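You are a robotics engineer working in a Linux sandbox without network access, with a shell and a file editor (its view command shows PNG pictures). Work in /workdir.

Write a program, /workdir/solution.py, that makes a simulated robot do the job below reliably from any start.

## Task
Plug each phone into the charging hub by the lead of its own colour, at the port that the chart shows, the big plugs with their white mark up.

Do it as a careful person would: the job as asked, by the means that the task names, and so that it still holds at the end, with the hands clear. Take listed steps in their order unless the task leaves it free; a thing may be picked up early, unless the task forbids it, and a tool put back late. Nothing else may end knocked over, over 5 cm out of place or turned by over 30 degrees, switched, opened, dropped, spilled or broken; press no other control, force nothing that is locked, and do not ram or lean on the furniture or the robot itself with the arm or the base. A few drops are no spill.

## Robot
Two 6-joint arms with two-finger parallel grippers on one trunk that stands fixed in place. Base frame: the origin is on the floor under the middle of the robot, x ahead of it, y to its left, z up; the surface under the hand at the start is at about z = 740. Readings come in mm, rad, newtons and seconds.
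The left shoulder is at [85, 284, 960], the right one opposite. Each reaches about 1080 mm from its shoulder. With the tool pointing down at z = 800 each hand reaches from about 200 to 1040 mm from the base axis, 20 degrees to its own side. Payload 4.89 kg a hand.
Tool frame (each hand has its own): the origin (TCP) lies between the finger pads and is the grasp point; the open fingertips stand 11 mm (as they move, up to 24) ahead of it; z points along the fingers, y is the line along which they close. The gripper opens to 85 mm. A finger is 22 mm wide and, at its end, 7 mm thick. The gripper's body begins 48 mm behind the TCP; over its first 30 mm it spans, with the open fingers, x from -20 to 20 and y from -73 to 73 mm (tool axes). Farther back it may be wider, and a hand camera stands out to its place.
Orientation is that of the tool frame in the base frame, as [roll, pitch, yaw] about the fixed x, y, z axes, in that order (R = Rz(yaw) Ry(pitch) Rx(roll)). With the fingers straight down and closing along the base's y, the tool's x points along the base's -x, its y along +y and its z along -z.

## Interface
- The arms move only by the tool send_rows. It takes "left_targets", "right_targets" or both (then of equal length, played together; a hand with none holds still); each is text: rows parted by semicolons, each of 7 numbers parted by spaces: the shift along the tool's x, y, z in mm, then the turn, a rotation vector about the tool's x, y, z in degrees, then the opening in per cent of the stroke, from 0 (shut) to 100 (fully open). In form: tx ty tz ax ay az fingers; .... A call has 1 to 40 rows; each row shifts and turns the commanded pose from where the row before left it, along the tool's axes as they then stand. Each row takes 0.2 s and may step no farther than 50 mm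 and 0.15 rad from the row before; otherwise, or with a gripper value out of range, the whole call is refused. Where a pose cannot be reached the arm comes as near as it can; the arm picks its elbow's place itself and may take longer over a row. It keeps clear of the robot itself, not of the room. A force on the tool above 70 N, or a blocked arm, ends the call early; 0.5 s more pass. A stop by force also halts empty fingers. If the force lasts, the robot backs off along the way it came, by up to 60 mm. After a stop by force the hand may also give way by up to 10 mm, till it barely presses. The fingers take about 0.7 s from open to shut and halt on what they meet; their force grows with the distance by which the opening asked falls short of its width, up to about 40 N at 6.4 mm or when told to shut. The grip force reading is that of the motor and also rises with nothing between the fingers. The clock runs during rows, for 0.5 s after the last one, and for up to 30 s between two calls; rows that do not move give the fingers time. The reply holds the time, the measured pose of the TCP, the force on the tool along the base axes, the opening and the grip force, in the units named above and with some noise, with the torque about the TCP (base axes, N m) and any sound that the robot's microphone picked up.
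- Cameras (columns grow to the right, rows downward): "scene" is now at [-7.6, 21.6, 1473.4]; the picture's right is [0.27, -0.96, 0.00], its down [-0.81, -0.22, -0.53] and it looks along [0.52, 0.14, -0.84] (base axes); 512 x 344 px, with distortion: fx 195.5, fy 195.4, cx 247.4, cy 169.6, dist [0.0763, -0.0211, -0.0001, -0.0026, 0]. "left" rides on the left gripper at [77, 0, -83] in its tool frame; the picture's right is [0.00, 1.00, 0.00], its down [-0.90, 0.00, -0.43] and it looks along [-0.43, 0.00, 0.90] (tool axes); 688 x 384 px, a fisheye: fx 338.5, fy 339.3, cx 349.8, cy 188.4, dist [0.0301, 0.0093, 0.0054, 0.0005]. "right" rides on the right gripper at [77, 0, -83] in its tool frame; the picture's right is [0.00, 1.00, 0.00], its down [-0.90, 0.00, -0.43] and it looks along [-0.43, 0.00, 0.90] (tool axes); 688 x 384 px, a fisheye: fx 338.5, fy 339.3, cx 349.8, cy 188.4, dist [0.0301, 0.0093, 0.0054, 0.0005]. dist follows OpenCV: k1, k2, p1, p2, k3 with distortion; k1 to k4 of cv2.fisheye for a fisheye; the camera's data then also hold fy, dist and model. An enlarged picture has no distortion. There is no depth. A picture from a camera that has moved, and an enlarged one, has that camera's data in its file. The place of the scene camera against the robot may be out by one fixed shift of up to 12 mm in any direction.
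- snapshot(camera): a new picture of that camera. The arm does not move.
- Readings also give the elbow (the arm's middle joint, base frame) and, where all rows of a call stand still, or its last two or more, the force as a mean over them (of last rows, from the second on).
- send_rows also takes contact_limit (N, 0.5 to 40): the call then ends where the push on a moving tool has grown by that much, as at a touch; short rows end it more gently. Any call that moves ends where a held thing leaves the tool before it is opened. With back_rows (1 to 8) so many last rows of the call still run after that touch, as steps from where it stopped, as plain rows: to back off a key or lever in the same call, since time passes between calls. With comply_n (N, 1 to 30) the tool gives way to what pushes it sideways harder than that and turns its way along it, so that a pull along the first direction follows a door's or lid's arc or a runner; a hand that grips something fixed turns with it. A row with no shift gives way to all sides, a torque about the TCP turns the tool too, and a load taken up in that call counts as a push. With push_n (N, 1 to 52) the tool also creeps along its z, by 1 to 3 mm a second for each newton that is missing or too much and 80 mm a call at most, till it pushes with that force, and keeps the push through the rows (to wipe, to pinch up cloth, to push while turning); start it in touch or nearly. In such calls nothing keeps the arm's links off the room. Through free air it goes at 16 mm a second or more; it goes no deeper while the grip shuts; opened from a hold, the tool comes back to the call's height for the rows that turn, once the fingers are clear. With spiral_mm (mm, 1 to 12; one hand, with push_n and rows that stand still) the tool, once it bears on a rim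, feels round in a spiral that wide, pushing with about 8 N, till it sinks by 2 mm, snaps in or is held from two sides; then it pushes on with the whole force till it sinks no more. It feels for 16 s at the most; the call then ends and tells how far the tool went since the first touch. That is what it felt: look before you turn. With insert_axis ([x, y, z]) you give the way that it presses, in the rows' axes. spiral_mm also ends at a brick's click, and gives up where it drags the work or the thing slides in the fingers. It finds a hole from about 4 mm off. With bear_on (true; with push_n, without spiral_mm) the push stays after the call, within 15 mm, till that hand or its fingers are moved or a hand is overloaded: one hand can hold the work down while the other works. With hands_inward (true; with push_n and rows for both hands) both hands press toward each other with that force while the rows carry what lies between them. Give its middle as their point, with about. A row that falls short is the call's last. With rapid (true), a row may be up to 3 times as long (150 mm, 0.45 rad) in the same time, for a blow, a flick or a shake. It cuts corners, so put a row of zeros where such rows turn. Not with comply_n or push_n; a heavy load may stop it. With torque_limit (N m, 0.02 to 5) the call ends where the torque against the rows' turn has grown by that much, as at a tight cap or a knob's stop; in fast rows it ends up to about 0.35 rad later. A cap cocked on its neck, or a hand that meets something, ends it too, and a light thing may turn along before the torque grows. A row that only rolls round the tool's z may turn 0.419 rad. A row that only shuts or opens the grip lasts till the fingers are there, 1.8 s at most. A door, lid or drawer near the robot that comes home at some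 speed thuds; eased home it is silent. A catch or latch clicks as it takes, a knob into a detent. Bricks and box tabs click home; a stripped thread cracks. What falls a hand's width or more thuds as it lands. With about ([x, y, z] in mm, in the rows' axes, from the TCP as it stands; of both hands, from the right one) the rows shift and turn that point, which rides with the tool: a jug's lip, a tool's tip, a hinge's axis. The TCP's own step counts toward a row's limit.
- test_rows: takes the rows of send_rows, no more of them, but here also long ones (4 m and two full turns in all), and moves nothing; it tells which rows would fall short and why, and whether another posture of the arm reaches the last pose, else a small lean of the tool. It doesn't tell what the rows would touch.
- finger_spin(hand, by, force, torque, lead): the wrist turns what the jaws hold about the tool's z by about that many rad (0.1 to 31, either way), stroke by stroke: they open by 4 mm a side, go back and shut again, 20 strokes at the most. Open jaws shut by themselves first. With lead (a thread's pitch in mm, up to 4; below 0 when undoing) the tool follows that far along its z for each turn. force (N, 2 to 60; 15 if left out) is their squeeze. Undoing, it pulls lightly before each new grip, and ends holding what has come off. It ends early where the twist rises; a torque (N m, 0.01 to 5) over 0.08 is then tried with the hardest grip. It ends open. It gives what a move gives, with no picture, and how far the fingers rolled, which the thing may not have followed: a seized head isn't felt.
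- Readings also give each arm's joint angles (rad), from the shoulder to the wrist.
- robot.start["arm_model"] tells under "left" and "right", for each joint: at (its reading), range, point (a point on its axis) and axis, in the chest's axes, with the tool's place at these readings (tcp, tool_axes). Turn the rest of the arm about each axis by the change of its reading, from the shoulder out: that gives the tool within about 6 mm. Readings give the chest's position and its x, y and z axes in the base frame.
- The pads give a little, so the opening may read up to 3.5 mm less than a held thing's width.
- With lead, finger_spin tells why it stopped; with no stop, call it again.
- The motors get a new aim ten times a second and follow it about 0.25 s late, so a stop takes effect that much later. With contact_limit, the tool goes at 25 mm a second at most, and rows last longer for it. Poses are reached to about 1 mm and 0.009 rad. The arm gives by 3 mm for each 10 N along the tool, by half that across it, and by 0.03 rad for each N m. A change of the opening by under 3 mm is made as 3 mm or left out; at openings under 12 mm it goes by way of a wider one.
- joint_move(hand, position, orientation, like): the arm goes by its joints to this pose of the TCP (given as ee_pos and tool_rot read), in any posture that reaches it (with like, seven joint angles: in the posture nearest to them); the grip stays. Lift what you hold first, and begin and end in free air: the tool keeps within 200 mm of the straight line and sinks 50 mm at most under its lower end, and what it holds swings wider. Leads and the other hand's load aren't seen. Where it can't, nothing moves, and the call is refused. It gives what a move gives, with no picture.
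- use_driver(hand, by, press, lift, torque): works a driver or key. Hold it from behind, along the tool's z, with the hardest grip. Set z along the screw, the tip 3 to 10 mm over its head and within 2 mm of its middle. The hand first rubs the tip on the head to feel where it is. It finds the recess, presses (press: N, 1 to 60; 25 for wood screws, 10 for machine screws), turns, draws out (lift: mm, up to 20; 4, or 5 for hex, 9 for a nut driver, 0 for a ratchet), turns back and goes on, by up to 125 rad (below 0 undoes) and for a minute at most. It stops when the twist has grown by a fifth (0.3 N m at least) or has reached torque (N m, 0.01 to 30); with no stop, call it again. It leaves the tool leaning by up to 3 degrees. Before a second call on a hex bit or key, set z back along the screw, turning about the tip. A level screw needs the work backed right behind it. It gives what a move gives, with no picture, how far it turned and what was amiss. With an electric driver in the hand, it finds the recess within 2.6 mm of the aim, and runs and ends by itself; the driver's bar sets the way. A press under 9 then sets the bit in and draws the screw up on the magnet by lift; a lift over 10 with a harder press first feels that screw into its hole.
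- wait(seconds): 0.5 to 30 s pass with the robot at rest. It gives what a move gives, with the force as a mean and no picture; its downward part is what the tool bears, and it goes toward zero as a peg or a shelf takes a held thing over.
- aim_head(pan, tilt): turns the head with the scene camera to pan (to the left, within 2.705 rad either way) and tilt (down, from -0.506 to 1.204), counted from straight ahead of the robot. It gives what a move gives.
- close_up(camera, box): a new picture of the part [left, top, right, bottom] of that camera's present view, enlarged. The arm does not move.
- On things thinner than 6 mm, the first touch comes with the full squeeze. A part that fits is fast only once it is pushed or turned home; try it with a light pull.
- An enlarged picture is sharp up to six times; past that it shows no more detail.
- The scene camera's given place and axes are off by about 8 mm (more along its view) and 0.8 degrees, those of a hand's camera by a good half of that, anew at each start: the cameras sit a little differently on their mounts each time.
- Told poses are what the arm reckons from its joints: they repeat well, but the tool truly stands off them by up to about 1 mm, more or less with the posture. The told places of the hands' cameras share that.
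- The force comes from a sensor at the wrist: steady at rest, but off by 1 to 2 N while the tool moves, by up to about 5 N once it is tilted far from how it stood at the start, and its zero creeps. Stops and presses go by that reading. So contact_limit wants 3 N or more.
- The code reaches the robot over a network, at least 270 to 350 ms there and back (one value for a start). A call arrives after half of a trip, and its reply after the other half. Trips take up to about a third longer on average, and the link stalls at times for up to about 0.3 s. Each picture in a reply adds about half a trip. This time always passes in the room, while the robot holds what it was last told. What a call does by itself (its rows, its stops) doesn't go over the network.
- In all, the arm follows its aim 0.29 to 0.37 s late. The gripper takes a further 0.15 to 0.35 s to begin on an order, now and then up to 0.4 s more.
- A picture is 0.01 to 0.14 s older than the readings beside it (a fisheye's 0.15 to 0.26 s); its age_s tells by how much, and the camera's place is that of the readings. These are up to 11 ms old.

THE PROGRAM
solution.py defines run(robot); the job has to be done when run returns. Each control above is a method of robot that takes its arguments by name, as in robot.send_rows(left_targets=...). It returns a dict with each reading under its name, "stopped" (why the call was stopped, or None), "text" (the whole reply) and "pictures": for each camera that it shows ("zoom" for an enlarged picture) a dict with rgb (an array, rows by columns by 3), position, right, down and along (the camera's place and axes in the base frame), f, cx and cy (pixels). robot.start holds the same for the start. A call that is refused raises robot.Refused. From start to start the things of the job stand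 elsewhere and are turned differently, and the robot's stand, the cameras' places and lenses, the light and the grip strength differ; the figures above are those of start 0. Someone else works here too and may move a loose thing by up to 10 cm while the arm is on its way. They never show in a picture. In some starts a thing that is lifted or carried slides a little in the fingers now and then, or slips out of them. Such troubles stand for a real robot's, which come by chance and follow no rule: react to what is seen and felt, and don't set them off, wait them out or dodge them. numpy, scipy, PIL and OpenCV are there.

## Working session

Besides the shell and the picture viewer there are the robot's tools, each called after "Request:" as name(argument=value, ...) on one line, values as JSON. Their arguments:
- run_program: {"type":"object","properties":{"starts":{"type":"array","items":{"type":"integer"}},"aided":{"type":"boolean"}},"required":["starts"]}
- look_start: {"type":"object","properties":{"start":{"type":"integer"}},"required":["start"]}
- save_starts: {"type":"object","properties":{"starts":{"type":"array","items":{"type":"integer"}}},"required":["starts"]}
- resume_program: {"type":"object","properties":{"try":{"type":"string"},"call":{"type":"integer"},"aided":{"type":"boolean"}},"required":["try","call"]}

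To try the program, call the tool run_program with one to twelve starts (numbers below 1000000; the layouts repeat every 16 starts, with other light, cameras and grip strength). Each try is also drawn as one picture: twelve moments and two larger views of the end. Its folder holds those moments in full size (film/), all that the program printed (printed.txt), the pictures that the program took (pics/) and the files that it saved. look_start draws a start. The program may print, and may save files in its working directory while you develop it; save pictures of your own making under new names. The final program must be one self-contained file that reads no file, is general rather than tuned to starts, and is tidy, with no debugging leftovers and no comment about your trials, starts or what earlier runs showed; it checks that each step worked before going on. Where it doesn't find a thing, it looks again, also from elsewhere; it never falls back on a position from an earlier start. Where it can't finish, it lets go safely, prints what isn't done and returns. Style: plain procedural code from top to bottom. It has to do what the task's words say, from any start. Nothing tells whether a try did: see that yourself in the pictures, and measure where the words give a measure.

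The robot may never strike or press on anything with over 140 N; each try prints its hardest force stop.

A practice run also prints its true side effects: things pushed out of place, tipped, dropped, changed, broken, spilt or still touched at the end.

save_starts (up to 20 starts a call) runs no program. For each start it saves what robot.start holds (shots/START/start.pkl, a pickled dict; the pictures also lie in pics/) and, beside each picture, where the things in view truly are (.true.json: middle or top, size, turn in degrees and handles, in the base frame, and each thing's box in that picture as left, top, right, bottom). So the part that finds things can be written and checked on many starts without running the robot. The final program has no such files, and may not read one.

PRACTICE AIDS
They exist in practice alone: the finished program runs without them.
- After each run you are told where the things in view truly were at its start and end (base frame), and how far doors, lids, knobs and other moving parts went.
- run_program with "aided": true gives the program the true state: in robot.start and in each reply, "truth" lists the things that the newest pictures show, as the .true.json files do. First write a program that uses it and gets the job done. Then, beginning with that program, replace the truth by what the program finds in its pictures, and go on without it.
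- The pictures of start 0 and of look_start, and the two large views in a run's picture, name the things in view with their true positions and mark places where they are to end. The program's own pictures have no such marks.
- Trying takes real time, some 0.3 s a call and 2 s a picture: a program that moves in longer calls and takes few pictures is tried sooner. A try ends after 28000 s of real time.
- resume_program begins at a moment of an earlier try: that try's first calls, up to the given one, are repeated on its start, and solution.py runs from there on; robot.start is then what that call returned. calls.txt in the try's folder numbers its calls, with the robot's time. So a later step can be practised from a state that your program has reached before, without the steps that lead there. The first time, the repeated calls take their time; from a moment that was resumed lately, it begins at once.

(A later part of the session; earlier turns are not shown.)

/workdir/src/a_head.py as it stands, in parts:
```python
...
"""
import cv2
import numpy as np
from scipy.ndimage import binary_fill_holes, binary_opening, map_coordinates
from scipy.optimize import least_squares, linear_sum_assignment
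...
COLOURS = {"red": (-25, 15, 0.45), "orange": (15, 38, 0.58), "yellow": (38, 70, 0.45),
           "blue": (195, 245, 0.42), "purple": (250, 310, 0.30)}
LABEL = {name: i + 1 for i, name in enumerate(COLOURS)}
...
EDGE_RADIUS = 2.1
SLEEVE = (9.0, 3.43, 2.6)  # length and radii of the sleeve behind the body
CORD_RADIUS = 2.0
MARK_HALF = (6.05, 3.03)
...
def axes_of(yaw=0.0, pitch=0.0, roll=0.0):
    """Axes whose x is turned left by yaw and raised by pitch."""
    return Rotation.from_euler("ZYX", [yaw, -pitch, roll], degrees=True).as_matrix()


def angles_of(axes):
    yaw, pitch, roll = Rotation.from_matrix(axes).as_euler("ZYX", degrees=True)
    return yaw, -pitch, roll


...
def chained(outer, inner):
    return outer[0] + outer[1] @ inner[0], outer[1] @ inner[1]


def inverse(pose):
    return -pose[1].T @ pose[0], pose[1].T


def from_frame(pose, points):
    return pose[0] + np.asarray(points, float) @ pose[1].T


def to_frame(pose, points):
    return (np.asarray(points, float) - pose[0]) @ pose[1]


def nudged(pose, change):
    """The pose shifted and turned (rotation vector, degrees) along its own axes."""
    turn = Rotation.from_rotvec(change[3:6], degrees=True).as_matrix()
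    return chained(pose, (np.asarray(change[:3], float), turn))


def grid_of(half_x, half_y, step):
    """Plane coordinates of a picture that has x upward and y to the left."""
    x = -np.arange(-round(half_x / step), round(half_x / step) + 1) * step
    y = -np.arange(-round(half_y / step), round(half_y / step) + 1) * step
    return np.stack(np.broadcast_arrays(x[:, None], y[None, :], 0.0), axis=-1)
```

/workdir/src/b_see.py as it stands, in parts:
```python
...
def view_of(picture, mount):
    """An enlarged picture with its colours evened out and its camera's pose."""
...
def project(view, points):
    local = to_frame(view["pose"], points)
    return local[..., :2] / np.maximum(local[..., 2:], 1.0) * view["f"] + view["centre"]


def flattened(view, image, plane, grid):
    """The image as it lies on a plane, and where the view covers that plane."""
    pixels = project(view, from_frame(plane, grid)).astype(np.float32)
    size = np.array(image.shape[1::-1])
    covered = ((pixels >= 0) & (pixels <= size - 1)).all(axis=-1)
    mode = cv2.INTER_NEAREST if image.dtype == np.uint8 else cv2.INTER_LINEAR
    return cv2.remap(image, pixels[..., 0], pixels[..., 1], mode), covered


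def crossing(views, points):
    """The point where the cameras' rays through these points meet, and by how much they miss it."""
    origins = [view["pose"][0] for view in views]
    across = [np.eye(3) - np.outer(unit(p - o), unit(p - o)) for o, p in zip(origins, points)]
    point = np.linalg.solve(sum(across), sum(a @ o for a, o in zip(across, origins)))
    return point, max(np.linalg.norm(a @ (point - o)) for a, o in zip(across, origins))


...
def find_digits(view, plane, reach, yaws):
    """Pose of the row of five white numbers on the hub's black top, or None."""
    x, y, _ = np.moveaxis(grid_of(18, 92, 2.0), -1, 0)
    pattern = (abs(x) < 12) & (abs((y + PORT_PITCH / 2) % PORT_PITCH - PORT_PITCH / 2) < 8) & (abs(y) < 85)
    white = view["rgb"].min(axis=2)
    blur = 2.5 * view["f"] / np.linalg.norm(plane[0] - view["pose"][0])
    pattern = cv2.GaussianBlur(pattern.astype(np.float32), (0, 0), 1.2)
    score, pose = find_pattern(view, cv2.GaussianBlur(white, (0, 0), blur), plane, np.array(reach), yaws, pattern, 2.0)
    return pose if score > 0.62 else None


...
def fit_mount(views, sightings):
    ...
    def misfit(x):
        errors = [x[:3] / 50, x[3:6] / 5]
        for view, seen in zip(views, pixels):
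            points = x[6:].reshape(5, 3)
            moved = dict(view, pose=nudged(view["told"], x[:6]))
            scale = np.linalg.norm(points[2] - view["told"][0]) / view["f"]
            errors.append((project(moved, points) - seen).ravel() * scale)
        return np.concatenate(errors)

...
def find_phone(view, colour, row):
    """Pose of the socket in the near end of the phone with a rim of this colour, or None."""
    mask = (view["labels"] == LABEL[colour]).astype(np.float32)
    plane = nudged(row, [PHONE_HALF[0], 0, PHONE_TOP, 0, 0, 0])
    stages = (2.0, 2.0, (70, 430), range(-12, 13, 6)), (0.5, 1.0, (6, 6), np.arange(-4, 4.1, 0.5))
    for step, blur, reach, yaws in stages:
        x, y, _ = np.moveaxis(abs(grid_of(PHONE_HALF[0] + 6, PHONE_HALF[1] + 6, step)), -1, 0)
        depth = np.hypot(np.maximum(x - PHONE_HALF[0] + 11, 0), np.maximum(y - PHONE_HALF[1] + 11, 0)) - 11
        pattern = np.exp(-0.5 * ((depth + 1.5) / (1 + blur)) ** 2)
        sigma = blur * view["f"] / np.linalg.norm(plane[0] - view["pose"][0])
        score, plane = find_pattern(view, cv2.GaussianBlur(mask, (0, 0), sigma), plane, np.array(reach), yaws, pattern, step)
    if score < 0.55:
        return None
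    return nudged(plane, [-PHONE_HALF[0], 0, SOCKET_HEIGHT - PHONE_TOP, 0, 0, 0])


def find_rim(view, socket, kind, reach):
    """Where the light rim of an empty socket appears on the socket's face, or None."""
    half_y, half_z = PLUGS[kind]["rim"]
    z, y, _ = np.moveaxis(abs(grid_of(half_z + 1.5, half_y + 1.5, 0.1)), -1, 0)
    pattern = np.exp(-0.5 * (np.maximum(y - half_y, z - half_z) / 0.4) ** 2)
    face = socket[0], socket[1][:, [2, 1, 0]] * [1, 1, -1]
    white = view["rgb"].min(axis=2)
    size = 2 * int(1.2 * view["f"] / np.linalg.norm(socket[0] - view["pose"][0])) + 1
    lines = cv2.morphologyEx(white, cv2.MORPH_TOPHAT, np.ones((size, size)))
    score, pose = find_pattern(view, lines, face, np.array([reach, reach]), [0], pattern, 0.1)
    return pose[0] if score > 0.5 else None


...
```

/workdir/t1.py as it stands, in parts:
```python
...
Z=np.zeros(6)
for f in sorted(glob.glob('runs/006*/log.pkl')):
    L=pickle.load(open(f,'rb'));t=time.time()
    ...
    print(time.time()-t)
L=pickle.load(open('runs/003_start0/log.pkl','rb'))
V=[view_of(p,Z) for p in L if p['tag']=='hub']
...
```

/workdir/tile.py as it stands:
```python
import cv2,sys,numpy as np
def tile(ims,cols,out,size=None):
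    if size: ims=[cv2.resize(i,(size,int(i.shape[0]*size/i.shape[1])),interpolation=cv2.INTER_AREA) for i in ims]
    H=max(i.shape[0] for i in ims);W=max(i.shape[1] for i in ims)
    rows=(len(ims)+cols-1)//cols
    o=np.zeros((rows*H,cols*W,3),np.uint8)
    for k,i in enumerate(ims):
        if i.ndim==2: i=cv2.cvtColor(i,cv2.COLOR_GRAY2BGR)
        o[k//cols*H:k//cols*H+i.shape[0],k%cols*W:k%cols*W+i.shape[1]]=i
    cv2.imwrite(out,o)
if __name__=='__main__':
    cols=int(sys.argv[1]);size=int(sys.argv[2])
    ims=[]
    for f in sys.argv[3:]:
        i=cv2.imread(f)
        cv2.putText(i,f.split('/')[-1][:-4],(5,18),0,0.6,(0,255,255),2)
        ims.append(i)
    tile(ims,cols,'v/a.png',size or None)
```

View /workdir/v/a.png

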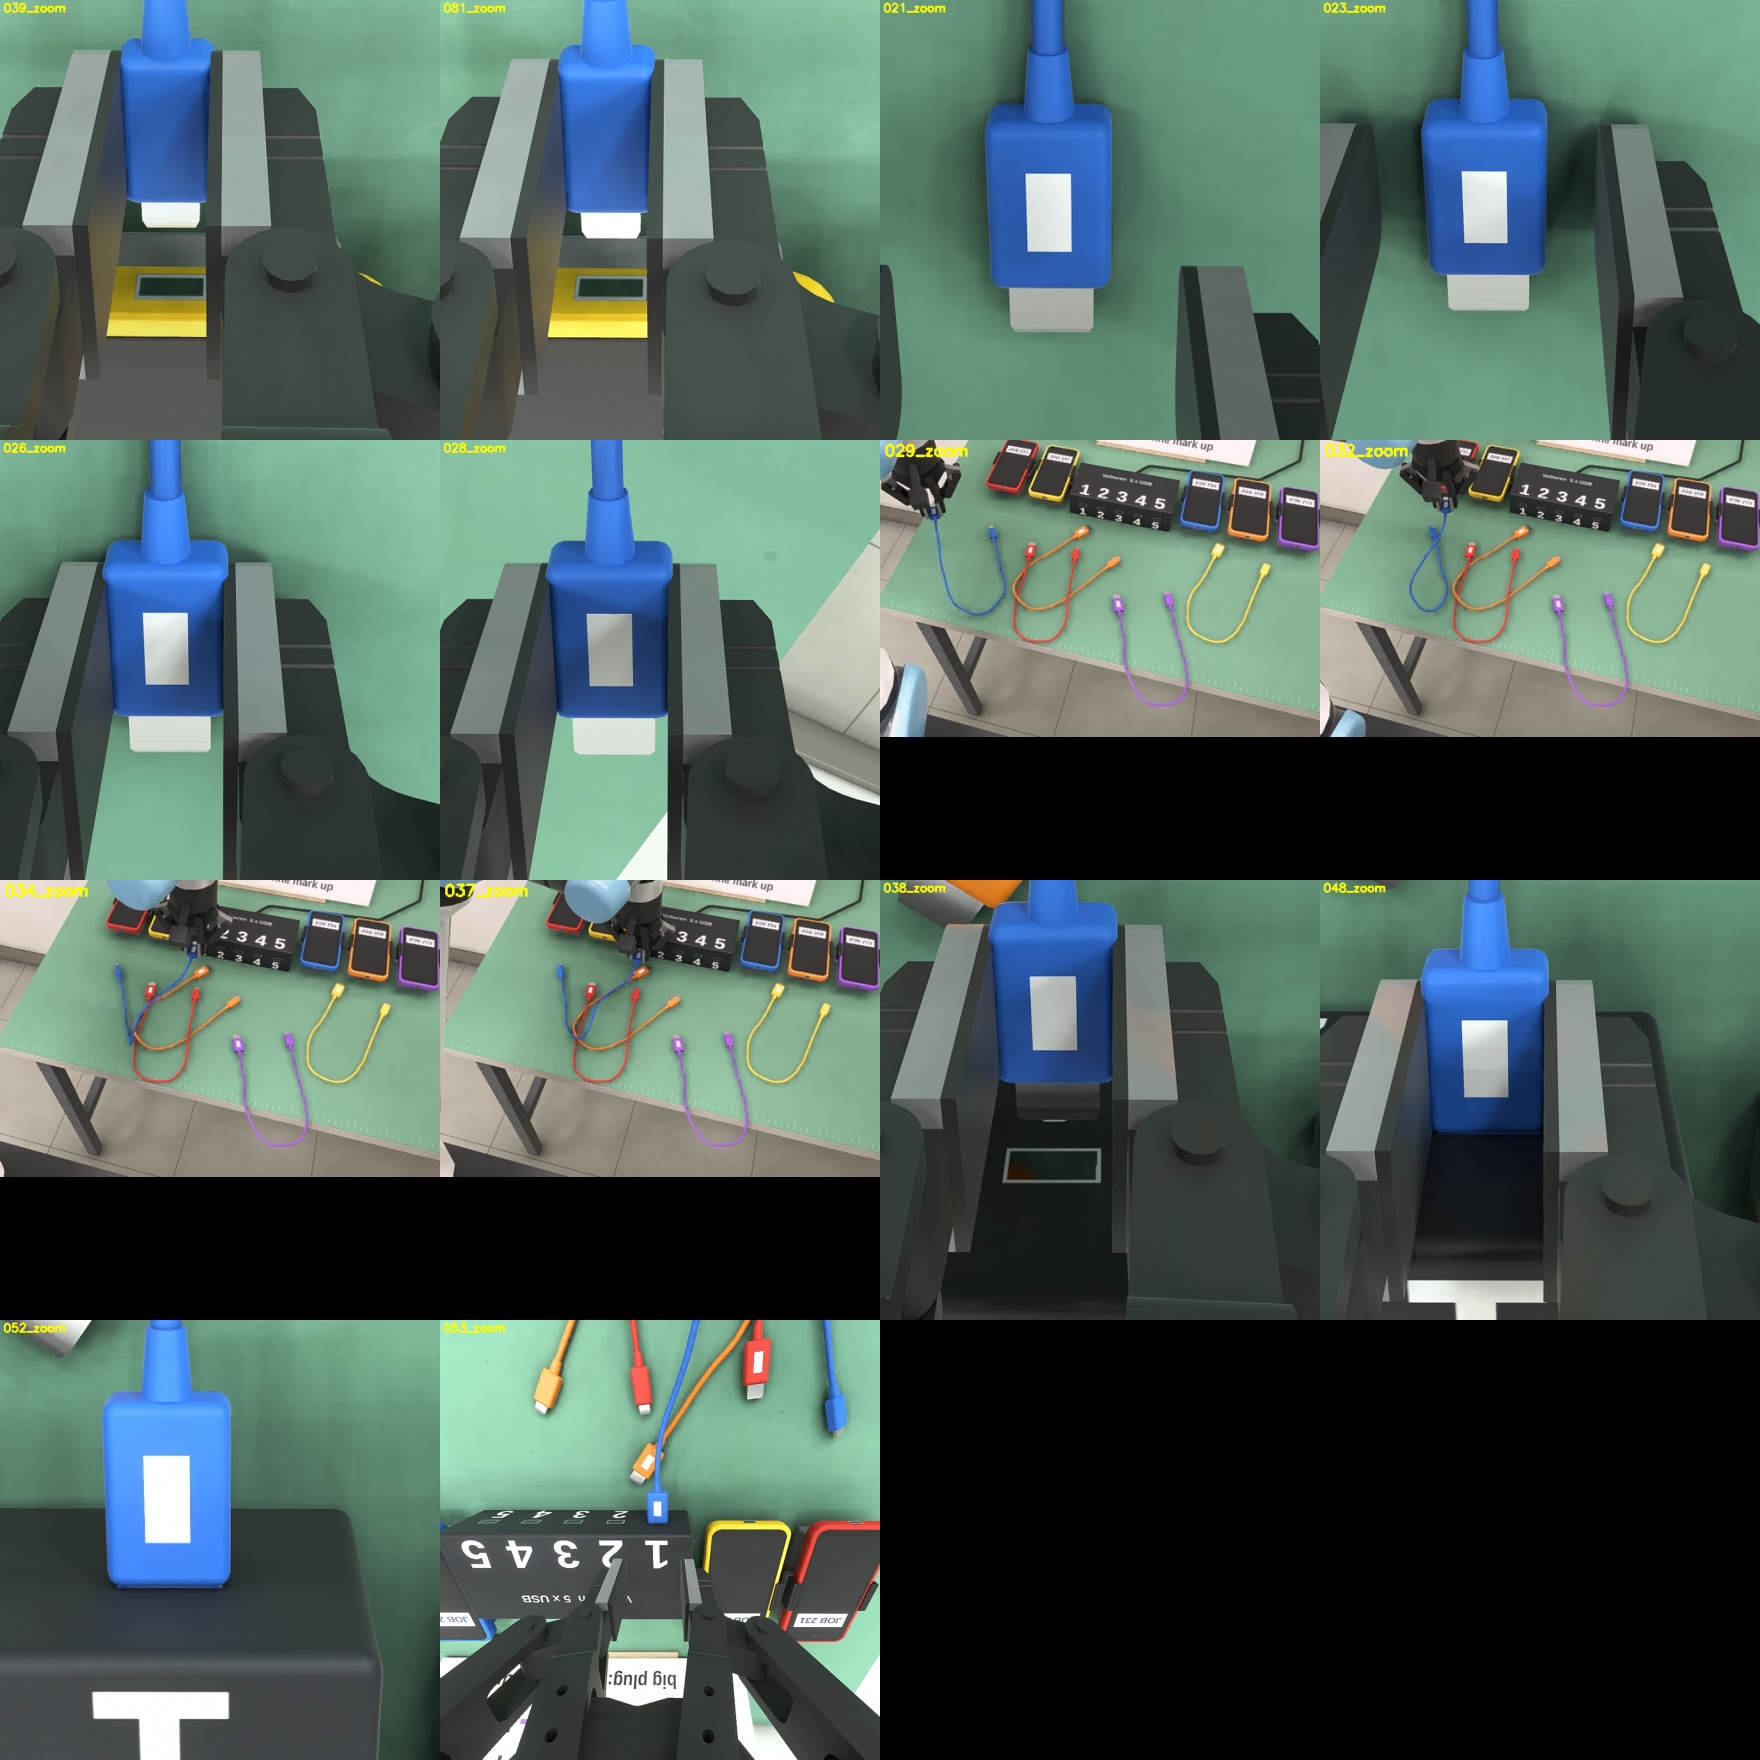

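```bash
cd /workdir && cat > src/c_plug.py <<'E'

# ---------------------------------------------------------------- plugs

def spot_plugs(labels, colour, plane, grid, most):
    """Likely plugs of a colour in a flattened label picture, as (score, pose), the best first."""
    step = grid[0, 0, 0] - grid[1, 0, 0]
    own = labels == LABEL[colour]
    holes, _ = label_parts(binary_fill_holes(own) & ~own)
    own |= (holes > 0) & (np.bincount(holes.ravel())[holes] * step ** 2 < 130)
    evidence = np.float32(np.where(own, 1, np.where(labels > 0, 0, -1)))
    around = grid_of(32, 32, step)
    yaws = np.arange(-180, 180, 10)
    scores = []
    for yaw in yaws:
        x, y, _ = np.moveaxis(around @ axes_of(yaw), -1, 0)
        y = abs(y)
        body = (abs(x) < 11.5) * np.clip(7.5 - y, 0, 3)
        cord = (x < -11.5) & (x > -28) & (y < 2)
        empty = (x > 15) & (x < 22) & (y < 7) | (x > -28) & (x < 15) & (y > np.where(x < -15, 5.5, 10.5)) & (y < 13)
        pattern = 0.55 * body / body.sum() + 0.15 * cord / cord.sum() - 0.3 * empty / empty.sum()
        scores.append(cv2.filter2D(evidence, -1, np.float32(pattern), borderType=cv2.BORDER_REPLICATE))
    best, turn = np.max(scores, axis=0), np.argmax(scores, axis=0)
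    found = []
    while len(found) < most and best.max() > 0.5:
        peak = np.unravel_index(np.argmax(best), best.shape)
        found.append((float(best[peak]), (from_frame(plane, grid[peak]), plane[1] @ axes_of(yaws[turn[peak]]))))
        best[np.linalg.norm(grid - grid[peak], axis=-1) < 15] = 0
    return found


def box_corners(low, high):
    return np.array(list(product(*zip(low, high))), float)


def plug_pieces(kind):
    """Points on the convex pieces of a plug: body, sleeve, start of the cord and white mark."""
    half = PLUGS[kind]["half"]
    a, b = np.radians(np.mgrid[0:91:22.5, 0:91:22.5]).reshape(2, -1)
    corner = half - EDGE_RADIUS + EDGE_RADIUS * np.c_[np.cos(a) * np.cos(b), np.cos(a) * np.sin(b), np.sin(a)]
    body = (corner[:, None] * box_corners([-1] * 3, [1] * 3)).reshape(-1, 3)
    turn = np.radians(np.arange(0, 360, 15))
    rings = [np.c_[np.full(len(turn), -half[0] - behind), radius * np.cos(turn), radius * np.sin(turn)]
             for behind, radius in ((0, SLEEVE[1]), (SLEEVE[0], SLEEVE[2]), (0, CORD_RADIUS), (30, CORD_RADIUS))]
    mark = box_corners([-MARK_HALF[0], -MARK_HALF[1], half[2]], [*MARK_HALF, half[2] + 0.05])
    return body, np.vstack(rings[:2]), np.vstack(rings[2:]), mark


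def outside(view, piece, pixels):
    """How far (mm) each pixel lies outside the outline of a convex piece."""
    corners = project(view, piece)
    hull = corners[cv2.convexHull(np.float32(corners), returnPoints=False)[:, 0]]
    edges = np.roll(hull, -1, axis=0) - hull
    normals = edges[:, ::-1] * [1, -1] / np.maximum(np.linalg.norm(edges, axis=1, keepdims=True), 1e-9)
    beyond = (pixels @ normals.T - (hull @ normals.T).max(axis=0)).max(axis=1)
    return beyond * pixel_size(view, piece.mean(axis=0))


def outline_near(view, colour, point, hidden=()):
    """Pixels on the edge of a colour round a point, but not where another lead or a hiding piece makes that edge."""
    own = np.uint8(view["labels"] == LABEL[colour])
    size = pixel_size(view, point)
    others = np.uint8((view["labels"] > 0) & (own == 0))
    others = cv2.morphologyEx(others, cv2.MORPH_OPEN, np.ones((2 * int(0.6 / size) + 1,) * 2))
    free = cv2.distanceTransform(1 - others, cv2.DIST_L2, 3) * size > 1.0
    free[[0, -1]] = free[:, [0, -1]] = False
    lines = [line[::max(1, round(0.5 / size)), 0] for line in cv2.findContours(own, cv2.RETR_LIST, cv2.CHAIN_APPROX_NONE)[0]
             if len(line) * size > 12]
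    pixels = np.vstack([np.zeros((0, 2), int)] + lines)
    keep = free[pixels[:, 1], pixels[:, 0]] & (np.linalg.norm(pixels - project(view, point), axis=1) * size < 27)
    for piece in hidden:
        keep &= outside(view, piece, pixels) > 0.7
    return pixels[keep].astype(float)


def fit_plug(views, outlines, kind, guess, doubt):
    """The plug's pose that fits the outlines best, and how many of their pixels it explains."""
    pieces = plug_pieces(kind)

    def errors(x):
        pose = nudged(guess, x)
        found = []
        for view, pixels in zip(views, outlines):
            body, sleeve, cord, mark = (outside(view, from_frame(pose, piece), pixels) for piece in pieces)
            error = np.minimum(np.minimum(body, sleeve), cord)
            found.append(np.maximum(error, -mark) if kind == "big" else error)
        return np.concatenate(found) - x[6]

    def misfit(x, scale):
        error = errors(x)
        return np.r_[np.sign(error) * np.sqrt(np.log1p((error / scale) ** 2)), 2 * x / [*doubt, 0.05]]

    x = np.zeros(7)
    for scale in (1.5, 0.5, 0.2):
        x = least_squares(misfit, x, args=(scale,), x_scale=[1, 1, 1, 5, 3, 3, 0.2], max_nfev=15, ftol=1e-3).x
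    return nudged(guess, x), float(np.exp(-0.5 * (errors(x) / 0.2) ** 2).sum())


def mark_shows(view, pose):
    """Whether the white mark is seen where a big plug in this pose has it."""
    top = nudged(pose, [0, 0, PLUGS["big"]["half"][2], 0, 0, 0])
    rgb, _ = flattened(view, view["rgb"], top, grid_of(5, 2, 0.5))
    return (rgb.min(axis=2) > 0.75 * rgb.max(axis=2)).mean() > 0.3 and to_frame(top, view["pose"][0])[2] > 0


def measure_plug(views, colour, near):
    """Kind and pose of the plug of this colour near a point, from two or more views; None if there is none."""
    plane, grid = (near, np.eye(3)), grid_of(45, 45, 1.0)
    spots = [spot_plugs(flattened(view, view["labels"], plane, grid)[0], colour, plane, grid, 2) for view in views]
    if not all(spots):
        return None
    poses = [min((pose for _, pose in found), key=lambda pose: np.linalg.norm(pose[0] - near)) for found in spots]
    middle, _ = crossing(views, [pose[0] for pose in poses])
    outlines = [outline_near(view, colour, middle) for view in views]
    if min(map(len, outlines)) < 60:
        return None
    fits = [(*fit_plug(views, outlines, kind, (middle, poses[0][1] @ axes_of(roll=roll)), [20] * 3 + [90] * 3), kind)
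            for kind in PLUGS for roll in (0, 60, -60)]
    pose, explained, kind = max(fits, key=lambda fit: fit[1])
    if explained < 0.5 * sum(map(len, outlines)):
        return None
    upright = pose[1][2, 2] > 0 if kind == "small" else any(mark_shows(view, pose) for view in views)
    return kind, pose if upright else nudged(pose, [0, 0, 0, 180, 0, 0])
E
python3 - <<'E'
s=open('/workdir/src/a_head.py').read()
s=s.replace("import cv2\n","from itertools import product\n\nimport cv2\n").replace("binary_opening, map","binary_opening, label as label_parts, map")
open('/workdir/src/a_head.py','w').write(s)
s=open('/workdir/src/b_see.py').read()
s=s.replace('''def flattened(''','''def pixel_size(view, point):
    return np.linalg.norm(point - view["pose"][0]) / view["f"]


def flattened(''')
s=s.replace('2.5 * view["f"] / np.linalg.norm(plane[0] - view["pose"][0])','2.5 / pixel_size(view, plane[0])')
s=s.replace('blur * view["f"] / np.linalg.norm(plane[0] - view["pose"][0])','blur / pixel_size(view, plane[0])')
s=s.replace('1.2 * view["f"] / np.linalg.norm(socket[0] - view["pose"][0])','1.2 / pixel_size(view, socket[0])')
s=s.replace('''            scale = np.linalg.norm(points[2] - view["told"][0]) / view["f"]
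            errors.append((project(moved, points) - seen).ravel() * scale)''','''            errors.append((project(moved, points) - seen).ravel() * pixel_size(view, points[2]))''')
open('/workdir/src/b_see.py','w').write(s)
E
cat > t3.py <<'E'
import pickle,glob,time
from tile import tile
exec(''.join(open('src/%s.py'%n).read() for n in ('a_head','b_see','c_plug')))
np.set_printoptions(precision=2,suppress=True,linewidth=170)
m=np.array([7.98,2.46,0.86,0.06,-0.11,-0.23])
L=pickle.load(open('runs/003_start0/log.pkl','rb'))
for tag,X in (('big',[494,409,744.5]),('small',[538,330.5,744])):
    V=[view_of(p,m) for p in L if p['tag']==tag]
    for pair in ((0,1),(0,3),(2,4),(3,4)):
        t=time.time()
        r=measure_plug([V[i] for i in pair],'blue',np.array(X)+[3,2,0])
        print(tag,pair,r and (r[0],r[1][0],np.array(angles_of(r[1][1]))),round(time.time()-t,1))
# survey
ims=[]
for f in sorted(glob.glob('runs/006*/log.pkl')):
    L=pickle.load(open(f,'rb'));t=time.time()
    v=view_of(L[1],np.zeros(6))
    p=find_digits(v,(np.array([640,0,795.]),np.eye(3)),(200,350),[0])
    plane=(np.array([p[0][0]-17.5-190,p[0][1]-30,744.5]),np.eye(3));grid=grid_of(175,440,1.0)
    lab=0
    for k in (3,5,4):
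        v=view_of(L[k],np.zeros(6));a,c=flattened(v,v['labels'],plane,grid);lab=np.where(c,a,lab).astype(np.uint8)
    im=np.array([[40,40,40],[0,0,255],[0,140,255],[0,255,255],[255,80,0],[255,0,160]],np.uint8)[lab]
    for c in COLOURS:
        for s,p in spot_plugs(lab,c,plane,grid,4):
            q=to_frame(plane,[p[0],p[0]+p[1][:,0]*25]);px=[(int(440-a[1]),int(175-a[0])) for a in q]
            cv2.line(im,px[0],px[1],(255,255,255),1);cv2.putText(im,'%.2f'%s,(px[0][0]+8,px[0][1]),0,.4,(255,255,255))
    ims.append(im);print(time.time()-t)
tile(ims,2,'v/a.png')
E
python3 t3.py
```

```text
big (0, 1) ('big', array([493.19, 408.99, 743.74]), array([28.99, -0.52,  0.87])) 0.5
big (0, 3) ('big', array([493.24, 409.07, 742.85]), array([28.76, -0.11,  0.74])) 0.5
big (2, 4) ('big', array([494.  , 408.62, 742.78]), array([28.72, -0.13, -0.16])) 0.5
big (3, 4) ('big', array([493.86, 408.93, 743.1 ]), array([28.7 , -0.17,  0.21])) 0.5
small (0, 1) ('small', array([537.37, 330.39, 742.95]), array([28.7 , -0.67, -0.5 ])) 0.6
small (0, 3) ('small', array([537.46, 330.38, 742.47]), array([28.75, -0.29,  1.11])) 0.5
small (2, 4) ('small', array([538.01, 330.23, 742.31]), array([28.72, -0.37, -0.01])) 0.4
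small (3, 4) ('small', array([537.86, 330.42, 742.55]), array([28.78, -0.33,  0.66])) 0.5
2.4062418937683105
2.476330280303955
2.430684804916382
2.4892830848693848
2.5634543895721436
2.4644529819488525
```

View /workdir/v/a.png

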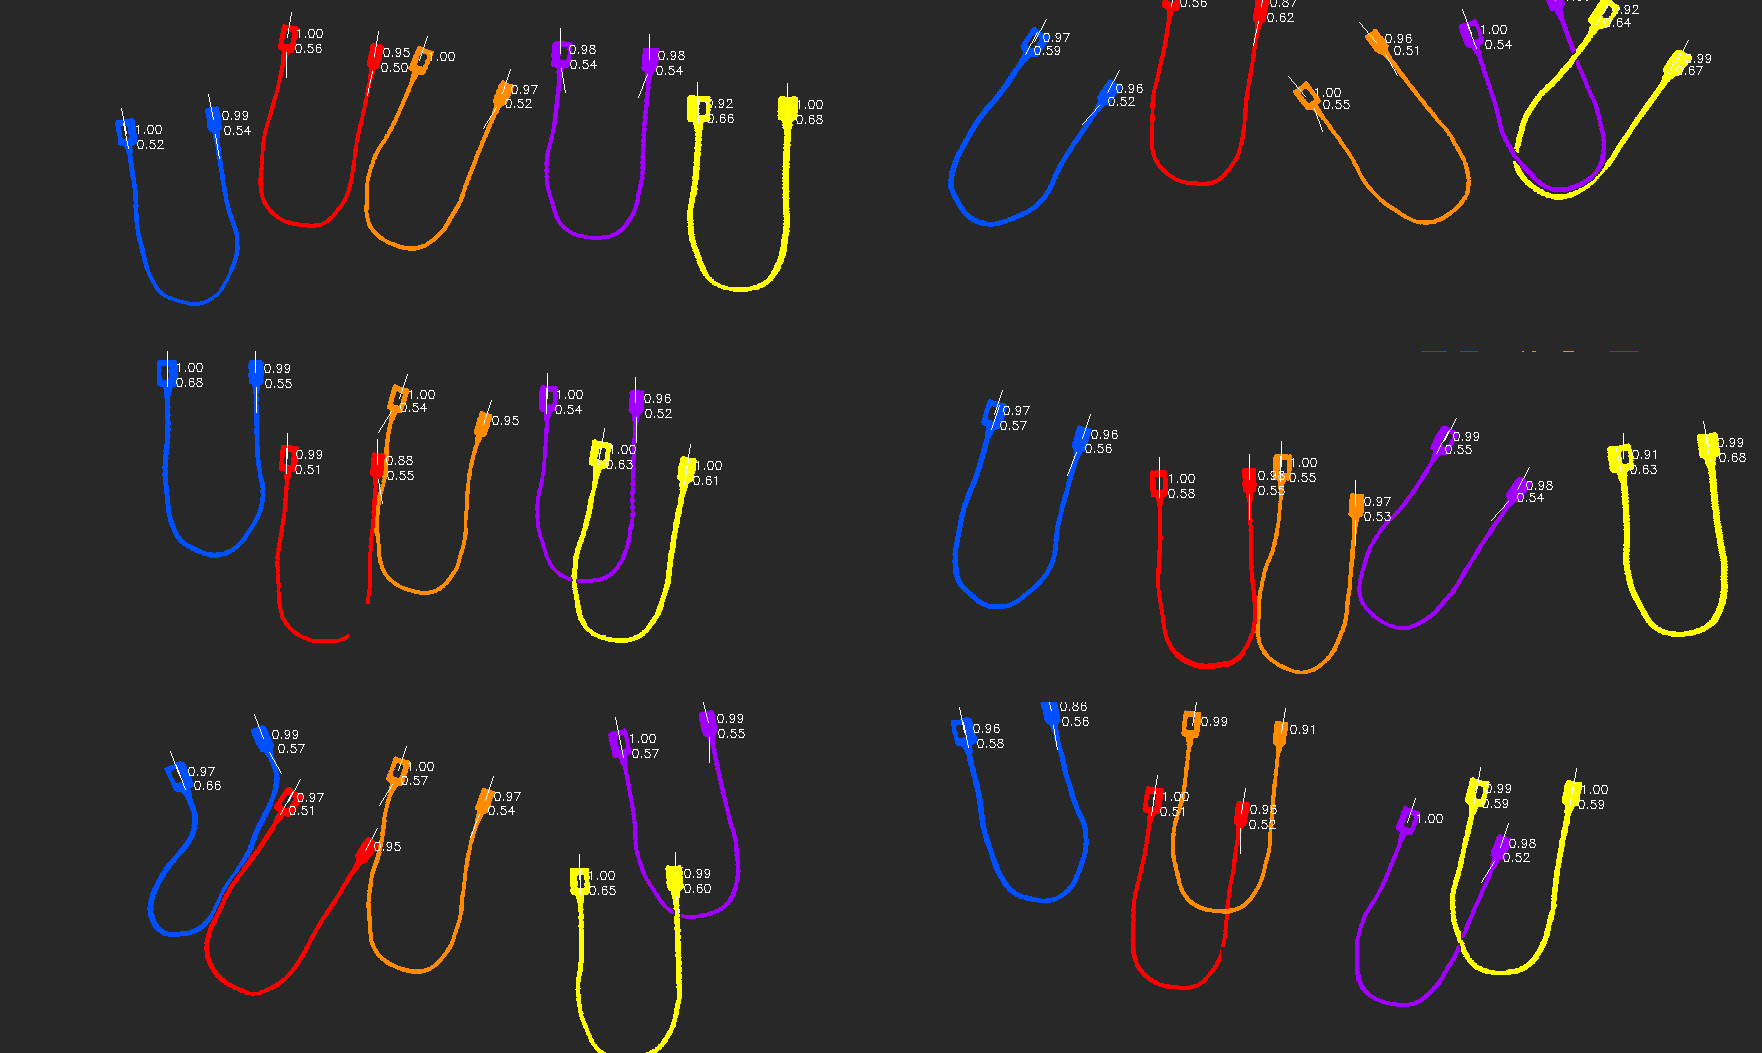

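```bash
cd /workdir && python3 - <<'E'
s=open('/workdir/src/c_plug.py').read()
s=s.replace('''    while len(found) < most and best.max() > 0.5:
        peak = np.unravel_index(np.argmax(best), best.shape)
        found.append((float(best[peak]), (from_frame(plane, grid[peak]), plane[1] @ axes_of(yaws[turn[peak]]))))
        best[np.linalg.norm(grid - grid[peak], axis=-1) < 15] = 0
''','''    while len(found) < most and best.max() > 0.55:
        peak = np.unravel_index(np.argmax(best), best.shape)
        pose = grid[peak], axes_of(yaws[turn[peak]])
        found.append((float(best[peak]), chained(plane, pose)))
        best[(abs(to_frame(pose, grid) + [5, 0, 0]) < [25, 10, 1]).all(axis=-1)] = 0
''')
s+='''

def measure_held(view, colour, kind, tool, width, expected):
    """Pose of the plug between the pads, from the hand's own camera; None if it is not seen there."""
    fingers = [from_frame(tool, box_corners([-FINGER_WIDTH / 2, side * width / 2, -15],
                                            [FINGER_WIDTH / 2, side * (width / 2 + 15), TIP_AHEAD])) for side in (-1, 1)]
    outline = outline_near(view, colour, expected[0], fingers)
    if len(outline) < 40:
        return None
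    fits = [fit_plug([view], [outline], kind, nudged(expected, [shift, 0, 0, 0, 0, 0]), [1.0, 1.0, 0.7, 0.5, 2.5, 1.0])
            for shift in (0, -3, 3)]
    pose, explained = max(fits, key=lambda fit: fit[1] * (1.1 if fit is fits[0] else 1))
    return pose if explained > 0.4 * len(outline) else None
'''
open('/workdir/src/c_plug.py','w').write(s)
E
cat > t4.py <<'E'
import pickle,glob,time
from tile import tile
exec(''.join(open('src/%s.py'%n).read() for n in ('a_head','b_see','c_plug')))
np.set_printoptions(precision=2,suppress=True,linewidth=170)
m=np.array([7.98,2.46,0.86,0.06,-0.11,-0.23])
ims=[]
def draw(v,kind,pose,pts=None):
    im=np.clip(v['rgb'][...,::-1]*255,0,255).astype(np.uint8).copy()
    for p in plug_pieces(kind)[:4 if kind=='big' else 3]:
        cv2.polylines(im,[cv2.convexHull(np.int32(project(v,from_frame(pose,p))*8))],True,(255,255,255),1,cv2.LINE_AA,3)
    if pts is not None:
        for p in pts: cv2.circle(im,(int(p[0]),int(p[1])),2,(0,0,255),-1)
    return im
for run,idx,kind in (('004',(2,3,8,9),'big'),('005',(0,1),'small')):
    L=pickle.load(open('runs/%s_start0/log.pkl'%run,'rb'))
    for i in idx:
        p=L[i];r=p['r'];tool=(np.array(r['left_ee_pos']),Rotation.from_euler('xyz',r['left_tool_rot']).as_matrix())
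        v=view_of(p,m);t=time.time()
        for e in ([0,0,20.2],[1,0,21],[-2,0,20]):
            exp=chained(tool,(np.array(e,float),FINGERS_DOWN))
            q=measure_held(v,'blue',kind,tool,r['left_width'],exp)
            h=chained(inverse(tool),q);print(p['tag'],h[0],np.array(angles_of(FINGERS_DOWN@h[1])),'tip',from_frame(q,[PLUGS[kind]['half'][0]+PLUGS[kind]['tongue'],0,0]),round(time.time()-t,2))
        w=r['left_width']
        fingers = [from_frame(tool, box_corners([-11, side * w / 2, -15],[11, side * (w / 2 + 15), TIP_AHEAD])) for side in (-1, 1)]
        im=draw(v,kind,q,outline_near(v,'blue',exp[0],fingers))
        for f in fingers: cv2.polylines(im,[cv2.convexHull(np.int32(project(v,f)))],True,(0,255,255),1)
        ims.append(im)
tile(ims,3,'v/a.png',560)
E
python3 t4.py
```

```text
 [ 1.    0.34 20.76] [-0.37 -1.18 -0.11] tip [512.47 419.15 743.49] 0.12
 [ 0.87  0.32 20.94] [-0.43 -1.03 -0.13] tip [512.6  419.18 743.36] 0.21
 [ 0.84  0.33 20.97] [-0.23 -0.98 -0.09] tip [512.59 419.27 743.36] 0.32
 [ 0.77  0.03 21.12] [-0.04 -1.06 -0.02] tip [512.35 419.71 828.58] 0.12
 [ 0.64  0.02 21.3 ] [-0.01 -0.9  -0.02] tip [512.47 419.77 828.46] 0.21
 [ 0.61  0.02 21.33] [-0.03 -0.86 -0.02] tip [512.5  419.77 828.44] 0.3
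 [ 0.93  0.14 20.89] [ 0.04 -0.7  -0.06] tip [621.12 173.33 768.8 ] 0.1
 [ 0.77  0.12 21.11] [ 0.06 -0.51 -0.06] tip [621.28 173.32 768.65] 0.19
 [ 0.73  0.12 21.16] [ 0.07 -0.48 -0.06] tip [621.33 173.32 768.62] 0.28
 [ 2.17  0.42 20.48] [ 0.12  4.72 -0.04] tip [638.49 172.26 771.36] 0.11
 [ 2.06  0.41 20.64] [ 0.13  4.86 -0.05] tip [638.6  172.25 771.25] 0.21
 [ 2.03  0.41 20.66] [ 0.13  4.89 -0.05] tip [638.62 172.25 771.24] 0.32
 [ 0.74  0.3  20.81] [-0.09 -2.28 -0.02] tip [618.03 250.32 769.22] 0.09
 [ 0.52  0.27 21.14] [-0.08 -1.84 -0.02] tip [618.26 250.29 769.03] 0.17
 [ 0.49  0.27 21.15] [-0.08 -1.98 -0.02] tip [618.29 250.3  768.98] 0.26
 [ 0.96  0.29 20.9 ] [-0.14 -2.35 -0.02] tip [617.77 250.54 771.77] 0.09
 [ 0.74  0.26 21.24] [-0.14 -1.91 -0.02] tip [618.   250.51 771.58] 0.18
 [ 0.7   0.27 21.24] [-0.13 -2.06 -0.02] tip [618.03 250.52 771.53] 0.28
```

View /workdir/v/a.png

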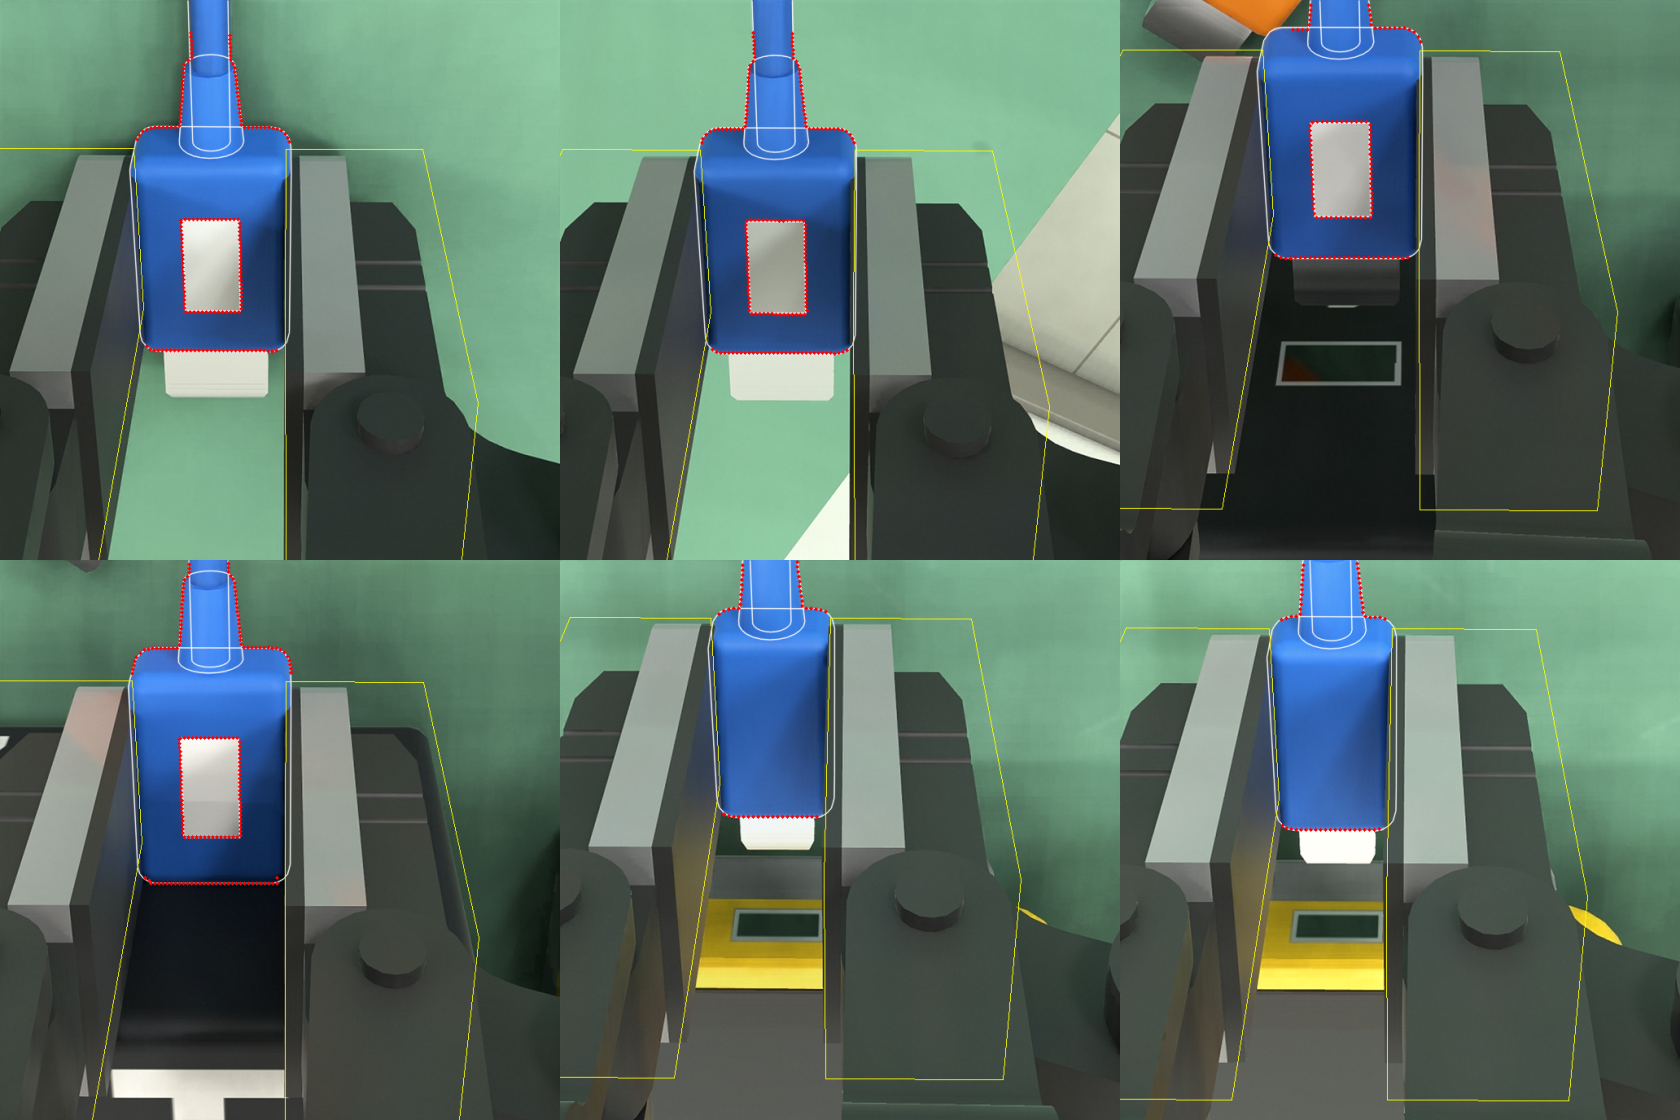

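```bash
cd /workdir && python3 - <<'E'
import pickle
s=pickle.load(open('shots/0/start.pkl','rb'))
print(s.keys()); print({k:v for k,v in s['pictures']['left'].items() if k!='rgb'}); print({k:v for k,v in s['pictures']['scene'].items() if k!='rgb'})
for j in s['arm_model']['left']['joints'] if isinstance(s['arm_model']['left'],dict) and 'joints' in s['arm_model']['left'] else [s['arm_model']['left']]: print(j)
L=pickle.load(open('runs/005_start0/log.pkl','rb'))
print(L[1]['r']['text'])
E
grep -m3 "stopped in row" runs/005_start0/printed.txt runs/004_start0/printed.txt| cut -c1-600; cat cal0.py | head -40
```

```text
dict_keys(['stopped', 'text', 'time', 'left_ee_pos', 'left_tool_rot', 'left_ft_force', 'left_moment', 'left_width', 'left_finger_force', 'left_joint angles', 'left_elbow', 'right_ee_pos', 'right_tool_rot', 'right_ft_force', 'right_moment', 'right_width', 'right_finger_force', 'right_joint angles', 'right_elbow', 'chest position', 'chest axes', 'head pan, tilt', 'pictures', 'arm_model'])
{'position': array([ 462.4,  371.1, 1103. ]), 'right': array([-4.e-04,  1.e+00,  7.e-04]), 'down': array([0.9032, 0.    , 0.4294]), 'along': array([ 4.294e-01,  8.000e-04, -9.032e-01]), 'f': 338.5, 'cx': 349.8, 'cy': 188.4, 'fy': 339.3, 'dist': array([0.0301, 0.0093, 0.0054, 0.0005]), 'model': 'fisheye', 'age_s': 0.182}
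{'position': array([  -7.6,   21.6, 1473.4]), 'right': array([ 0.2659, -0.964 ,  0.    ]), 'down': array([-0.8145, -0.2246, -0.5349]), 'along': array([ 0.5156,  0.1422, -0.8449]), 'f': 195.5, 'cx': 247.4, 'cy': 169.6, 'fy': 195.4, 'dist': array([ 0.0763, -0.0211, -0.0001, -0.0026,  0.    ]), 'model': 'radial', 'age_s': 0.044}
{'at': [-0.18099, -0.02339, 0.0, 1.91061, 1.8867, 1.57045, -0.18029], 'range': [[-2.96706, 2.96706], [-1.65806, 1.95477], [0.0, 0.0], [0.03491, 2.86234], [-1.15192, 4.76475], [-2.96706, 2.96706], [-3.05433, 3.05433]], 'point': [[60.0, 420.0, 0.0], [84.8, 284.3, 0.0], [84.8, 284.3, 0.0], [51.5, 411.3, 424.9], [417.9, 478.4, 302.9], [440.8, 353.5, 302.9], [539.1, 371.4, 202.9]], 'axis': [[0.0, 0.0, -1.0], [-0.18, 0.9837, 0.0], [0.0, 0.0, 0.0], [-0.18, 0.9837, 0.0], [0.18, -0.9837, 0.0], [0.9837, 0.18, -0.0005], [0.0004, 0.0004, 1.0]], 'slides': [False, False, False, False, False, False, False], 'tcp': [539.1, 371.4, 60.8], 'tool_axes': [[-1.0, -0.0007, 0.0004], [-0.0007, 1.0, -0.0004], [-0.0004, -0.0004, -1.0]]}
time: 134.8
left_ee_pos: [600.1, 250.3, 793.4]
left_tool_rot: [-3.14, 0.002, -3.14]
left_ft_force: [0.3, -0.9, -0.7]
left_mean force: [0.21, -0.68, -0.8]
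left_moment: [0.13, 0.06, 0.02]
left_width: 12.8
left_finger_force: 39.0
left_joint angles: [0.065, 0.485, 0.0, 1.96, 2.447, 1.569, 0.066]
left_elbow: [256.9, 400.0, 1336.2]
right_ee_pos: [656.8, -211.1, 1034.4]
right_tool_rot: [-3.142, -0.002, -3.141]
right_ft_force: [0.1, 0.3, 1.1]
right_mean force: [0.31, 0.34, 1.23]
right_moment: [-0.04, 0.02, 0.0]
right_width: 85.2
right_finger_force: 0.1
right_joint angles: [0.122, 0.325, 0.0, 1.468, 1.791, 1.571, 0.124]
right_elbow: [194.1, -396.0, 1363.1]
left joints allow a turn about the tool's z of: [2.967, -2.967]
chest position: [-0.1, -0.0, 960.0]
chest axes: [[1.0, 0.0, 0.0], [0.0, 1.0, 0.0], [0.0, 0.0, 1.0]]
head pan, tilt: [0.269, 1.007]
heard: pop
runs/004_start0/printed.txt:go left [600 380 750] -> [600.1, 380.3, 763.7] [3.142, -0.002, -3.142] F [-0.6, -0.7, -0.2] M [0.1, -0.11, 0.01] w 0.0 23.4 stopped in row 8 (left hand): the force on the tool changed by as much as was asked; the commanded pose now lies on the row's line, as far along as the tool got 1.83 7.4
runs/004_start0/printed.txt:go left [600 380 750] -> [600.4, 379.9, 764.0] [3.14, 0.005, -3.142] F [0.4, -0.6, -0.3] M [0.07, 0.06, 0.02] w 14.8 0.1 stopped in row 8 (left hand): the force on the tool changed by as much as was asked; the commanded pose now lies on the row's line, as far along as the tool got 1.44 13.6
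runs/004_start0/printed.txt:go left [600 380 750] -> [599.8, 379.8, 763.3] [-3.141, -0.003, -3.141] F [0.1, -0.1, -0.9] M [0.03, -0.01, 0.01] w 30.0 0.1 stopped in row 8 (left hand): the force on the tool changed by as much as was asked; the commanded pose now lies on the row's line, as far along as the tool got 1.43 19.9
import pickle,numpy as np,cv2
from scipy.optimize import least_squares
from scipy.spatial.transform import Rotation as Rot
np.set_printoptions(precision=3,suppress=True,linewidth=150)
L=pickle.load(open('runs/003_start0/log.pkl','rb'))
def cam(p,c):
    A=np.array([p['right'],p['down'],p['along']]).T
    U,_,V=np.linalg.svd(A);A=U@V
    return p['position']+A@c[:3],A@Rot.from_rotvec(c[3:6]).as_matrix()
def proj(p,c,X):
    o,A=cam(p,c);q=(np.asarray(X)-o)@A
    return q[...,:2]/q[...,2:]*p['f']+[p['cx'],p['cy']]
def warp(p,c,O,u,v,nu,nv,res):
    a=(np.arange(nu)-(nu-1)/2)*res;b=(np.arange(nv)-(nv-1)/2)*res
    X=np.array(O)+a[None,:,None]*np.array(u)+b[:,None,None]*np.array(v)
    m=proj(p,c,X).astype(np.float32)
    return cv2.remap(p['rgb'],m[...,0],m[...,1],cv2.INTER_LINEAR),X
if __name__=='__main__':
    H=[p for p in L if p['tag']=='hub']
    c=np.zeros(6);z=798
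    for it in range(6):
        obs=[];ims=[]
        for k,p in enumerate(H):
            im,X=warp(p,c,[655,97,z],[0,-1,0],[-1,0,0],1000,200,0.2)
            ims.append(im)
            m=(im.min(2)>190).astype(np.uint8)
            n,lab,st,ce=cv2.connectedComponentsWithStats(m)
            ok=cv2.erode((im.max(2)>0).astype(np.uint8),np.ones((5,5)))
            for i in range(1,n):
                if st[i,4]*.04>90 and st[i,4]*.04<400 and ok[lab==i].all():
                    P=X[lab==i].mean(0)
                    j=int(round((P[1]-97)/35.5))
                    if abs(j)<=2: obs.append((k,j+2,proj(p,c,P)))
        def res(x):
            return np.concatenate([proj(H[k],x[:6],x[6+3*j:9+3*j])-uv for k,j,uv in obs])
        x0=np.r_[c,np.concatenate([[665,97+35*(j-2),z] for j in range(5)])]
        s=least_squares(res,x0,loss='soft_l1')
        c=s.x[:6];P=s.x[6:].reshape(5,3);z=P[:,2].mean()
        print(len(obs),c,P,np.std(s.fun))
    print(s.fun.reshape(-1,2))
```

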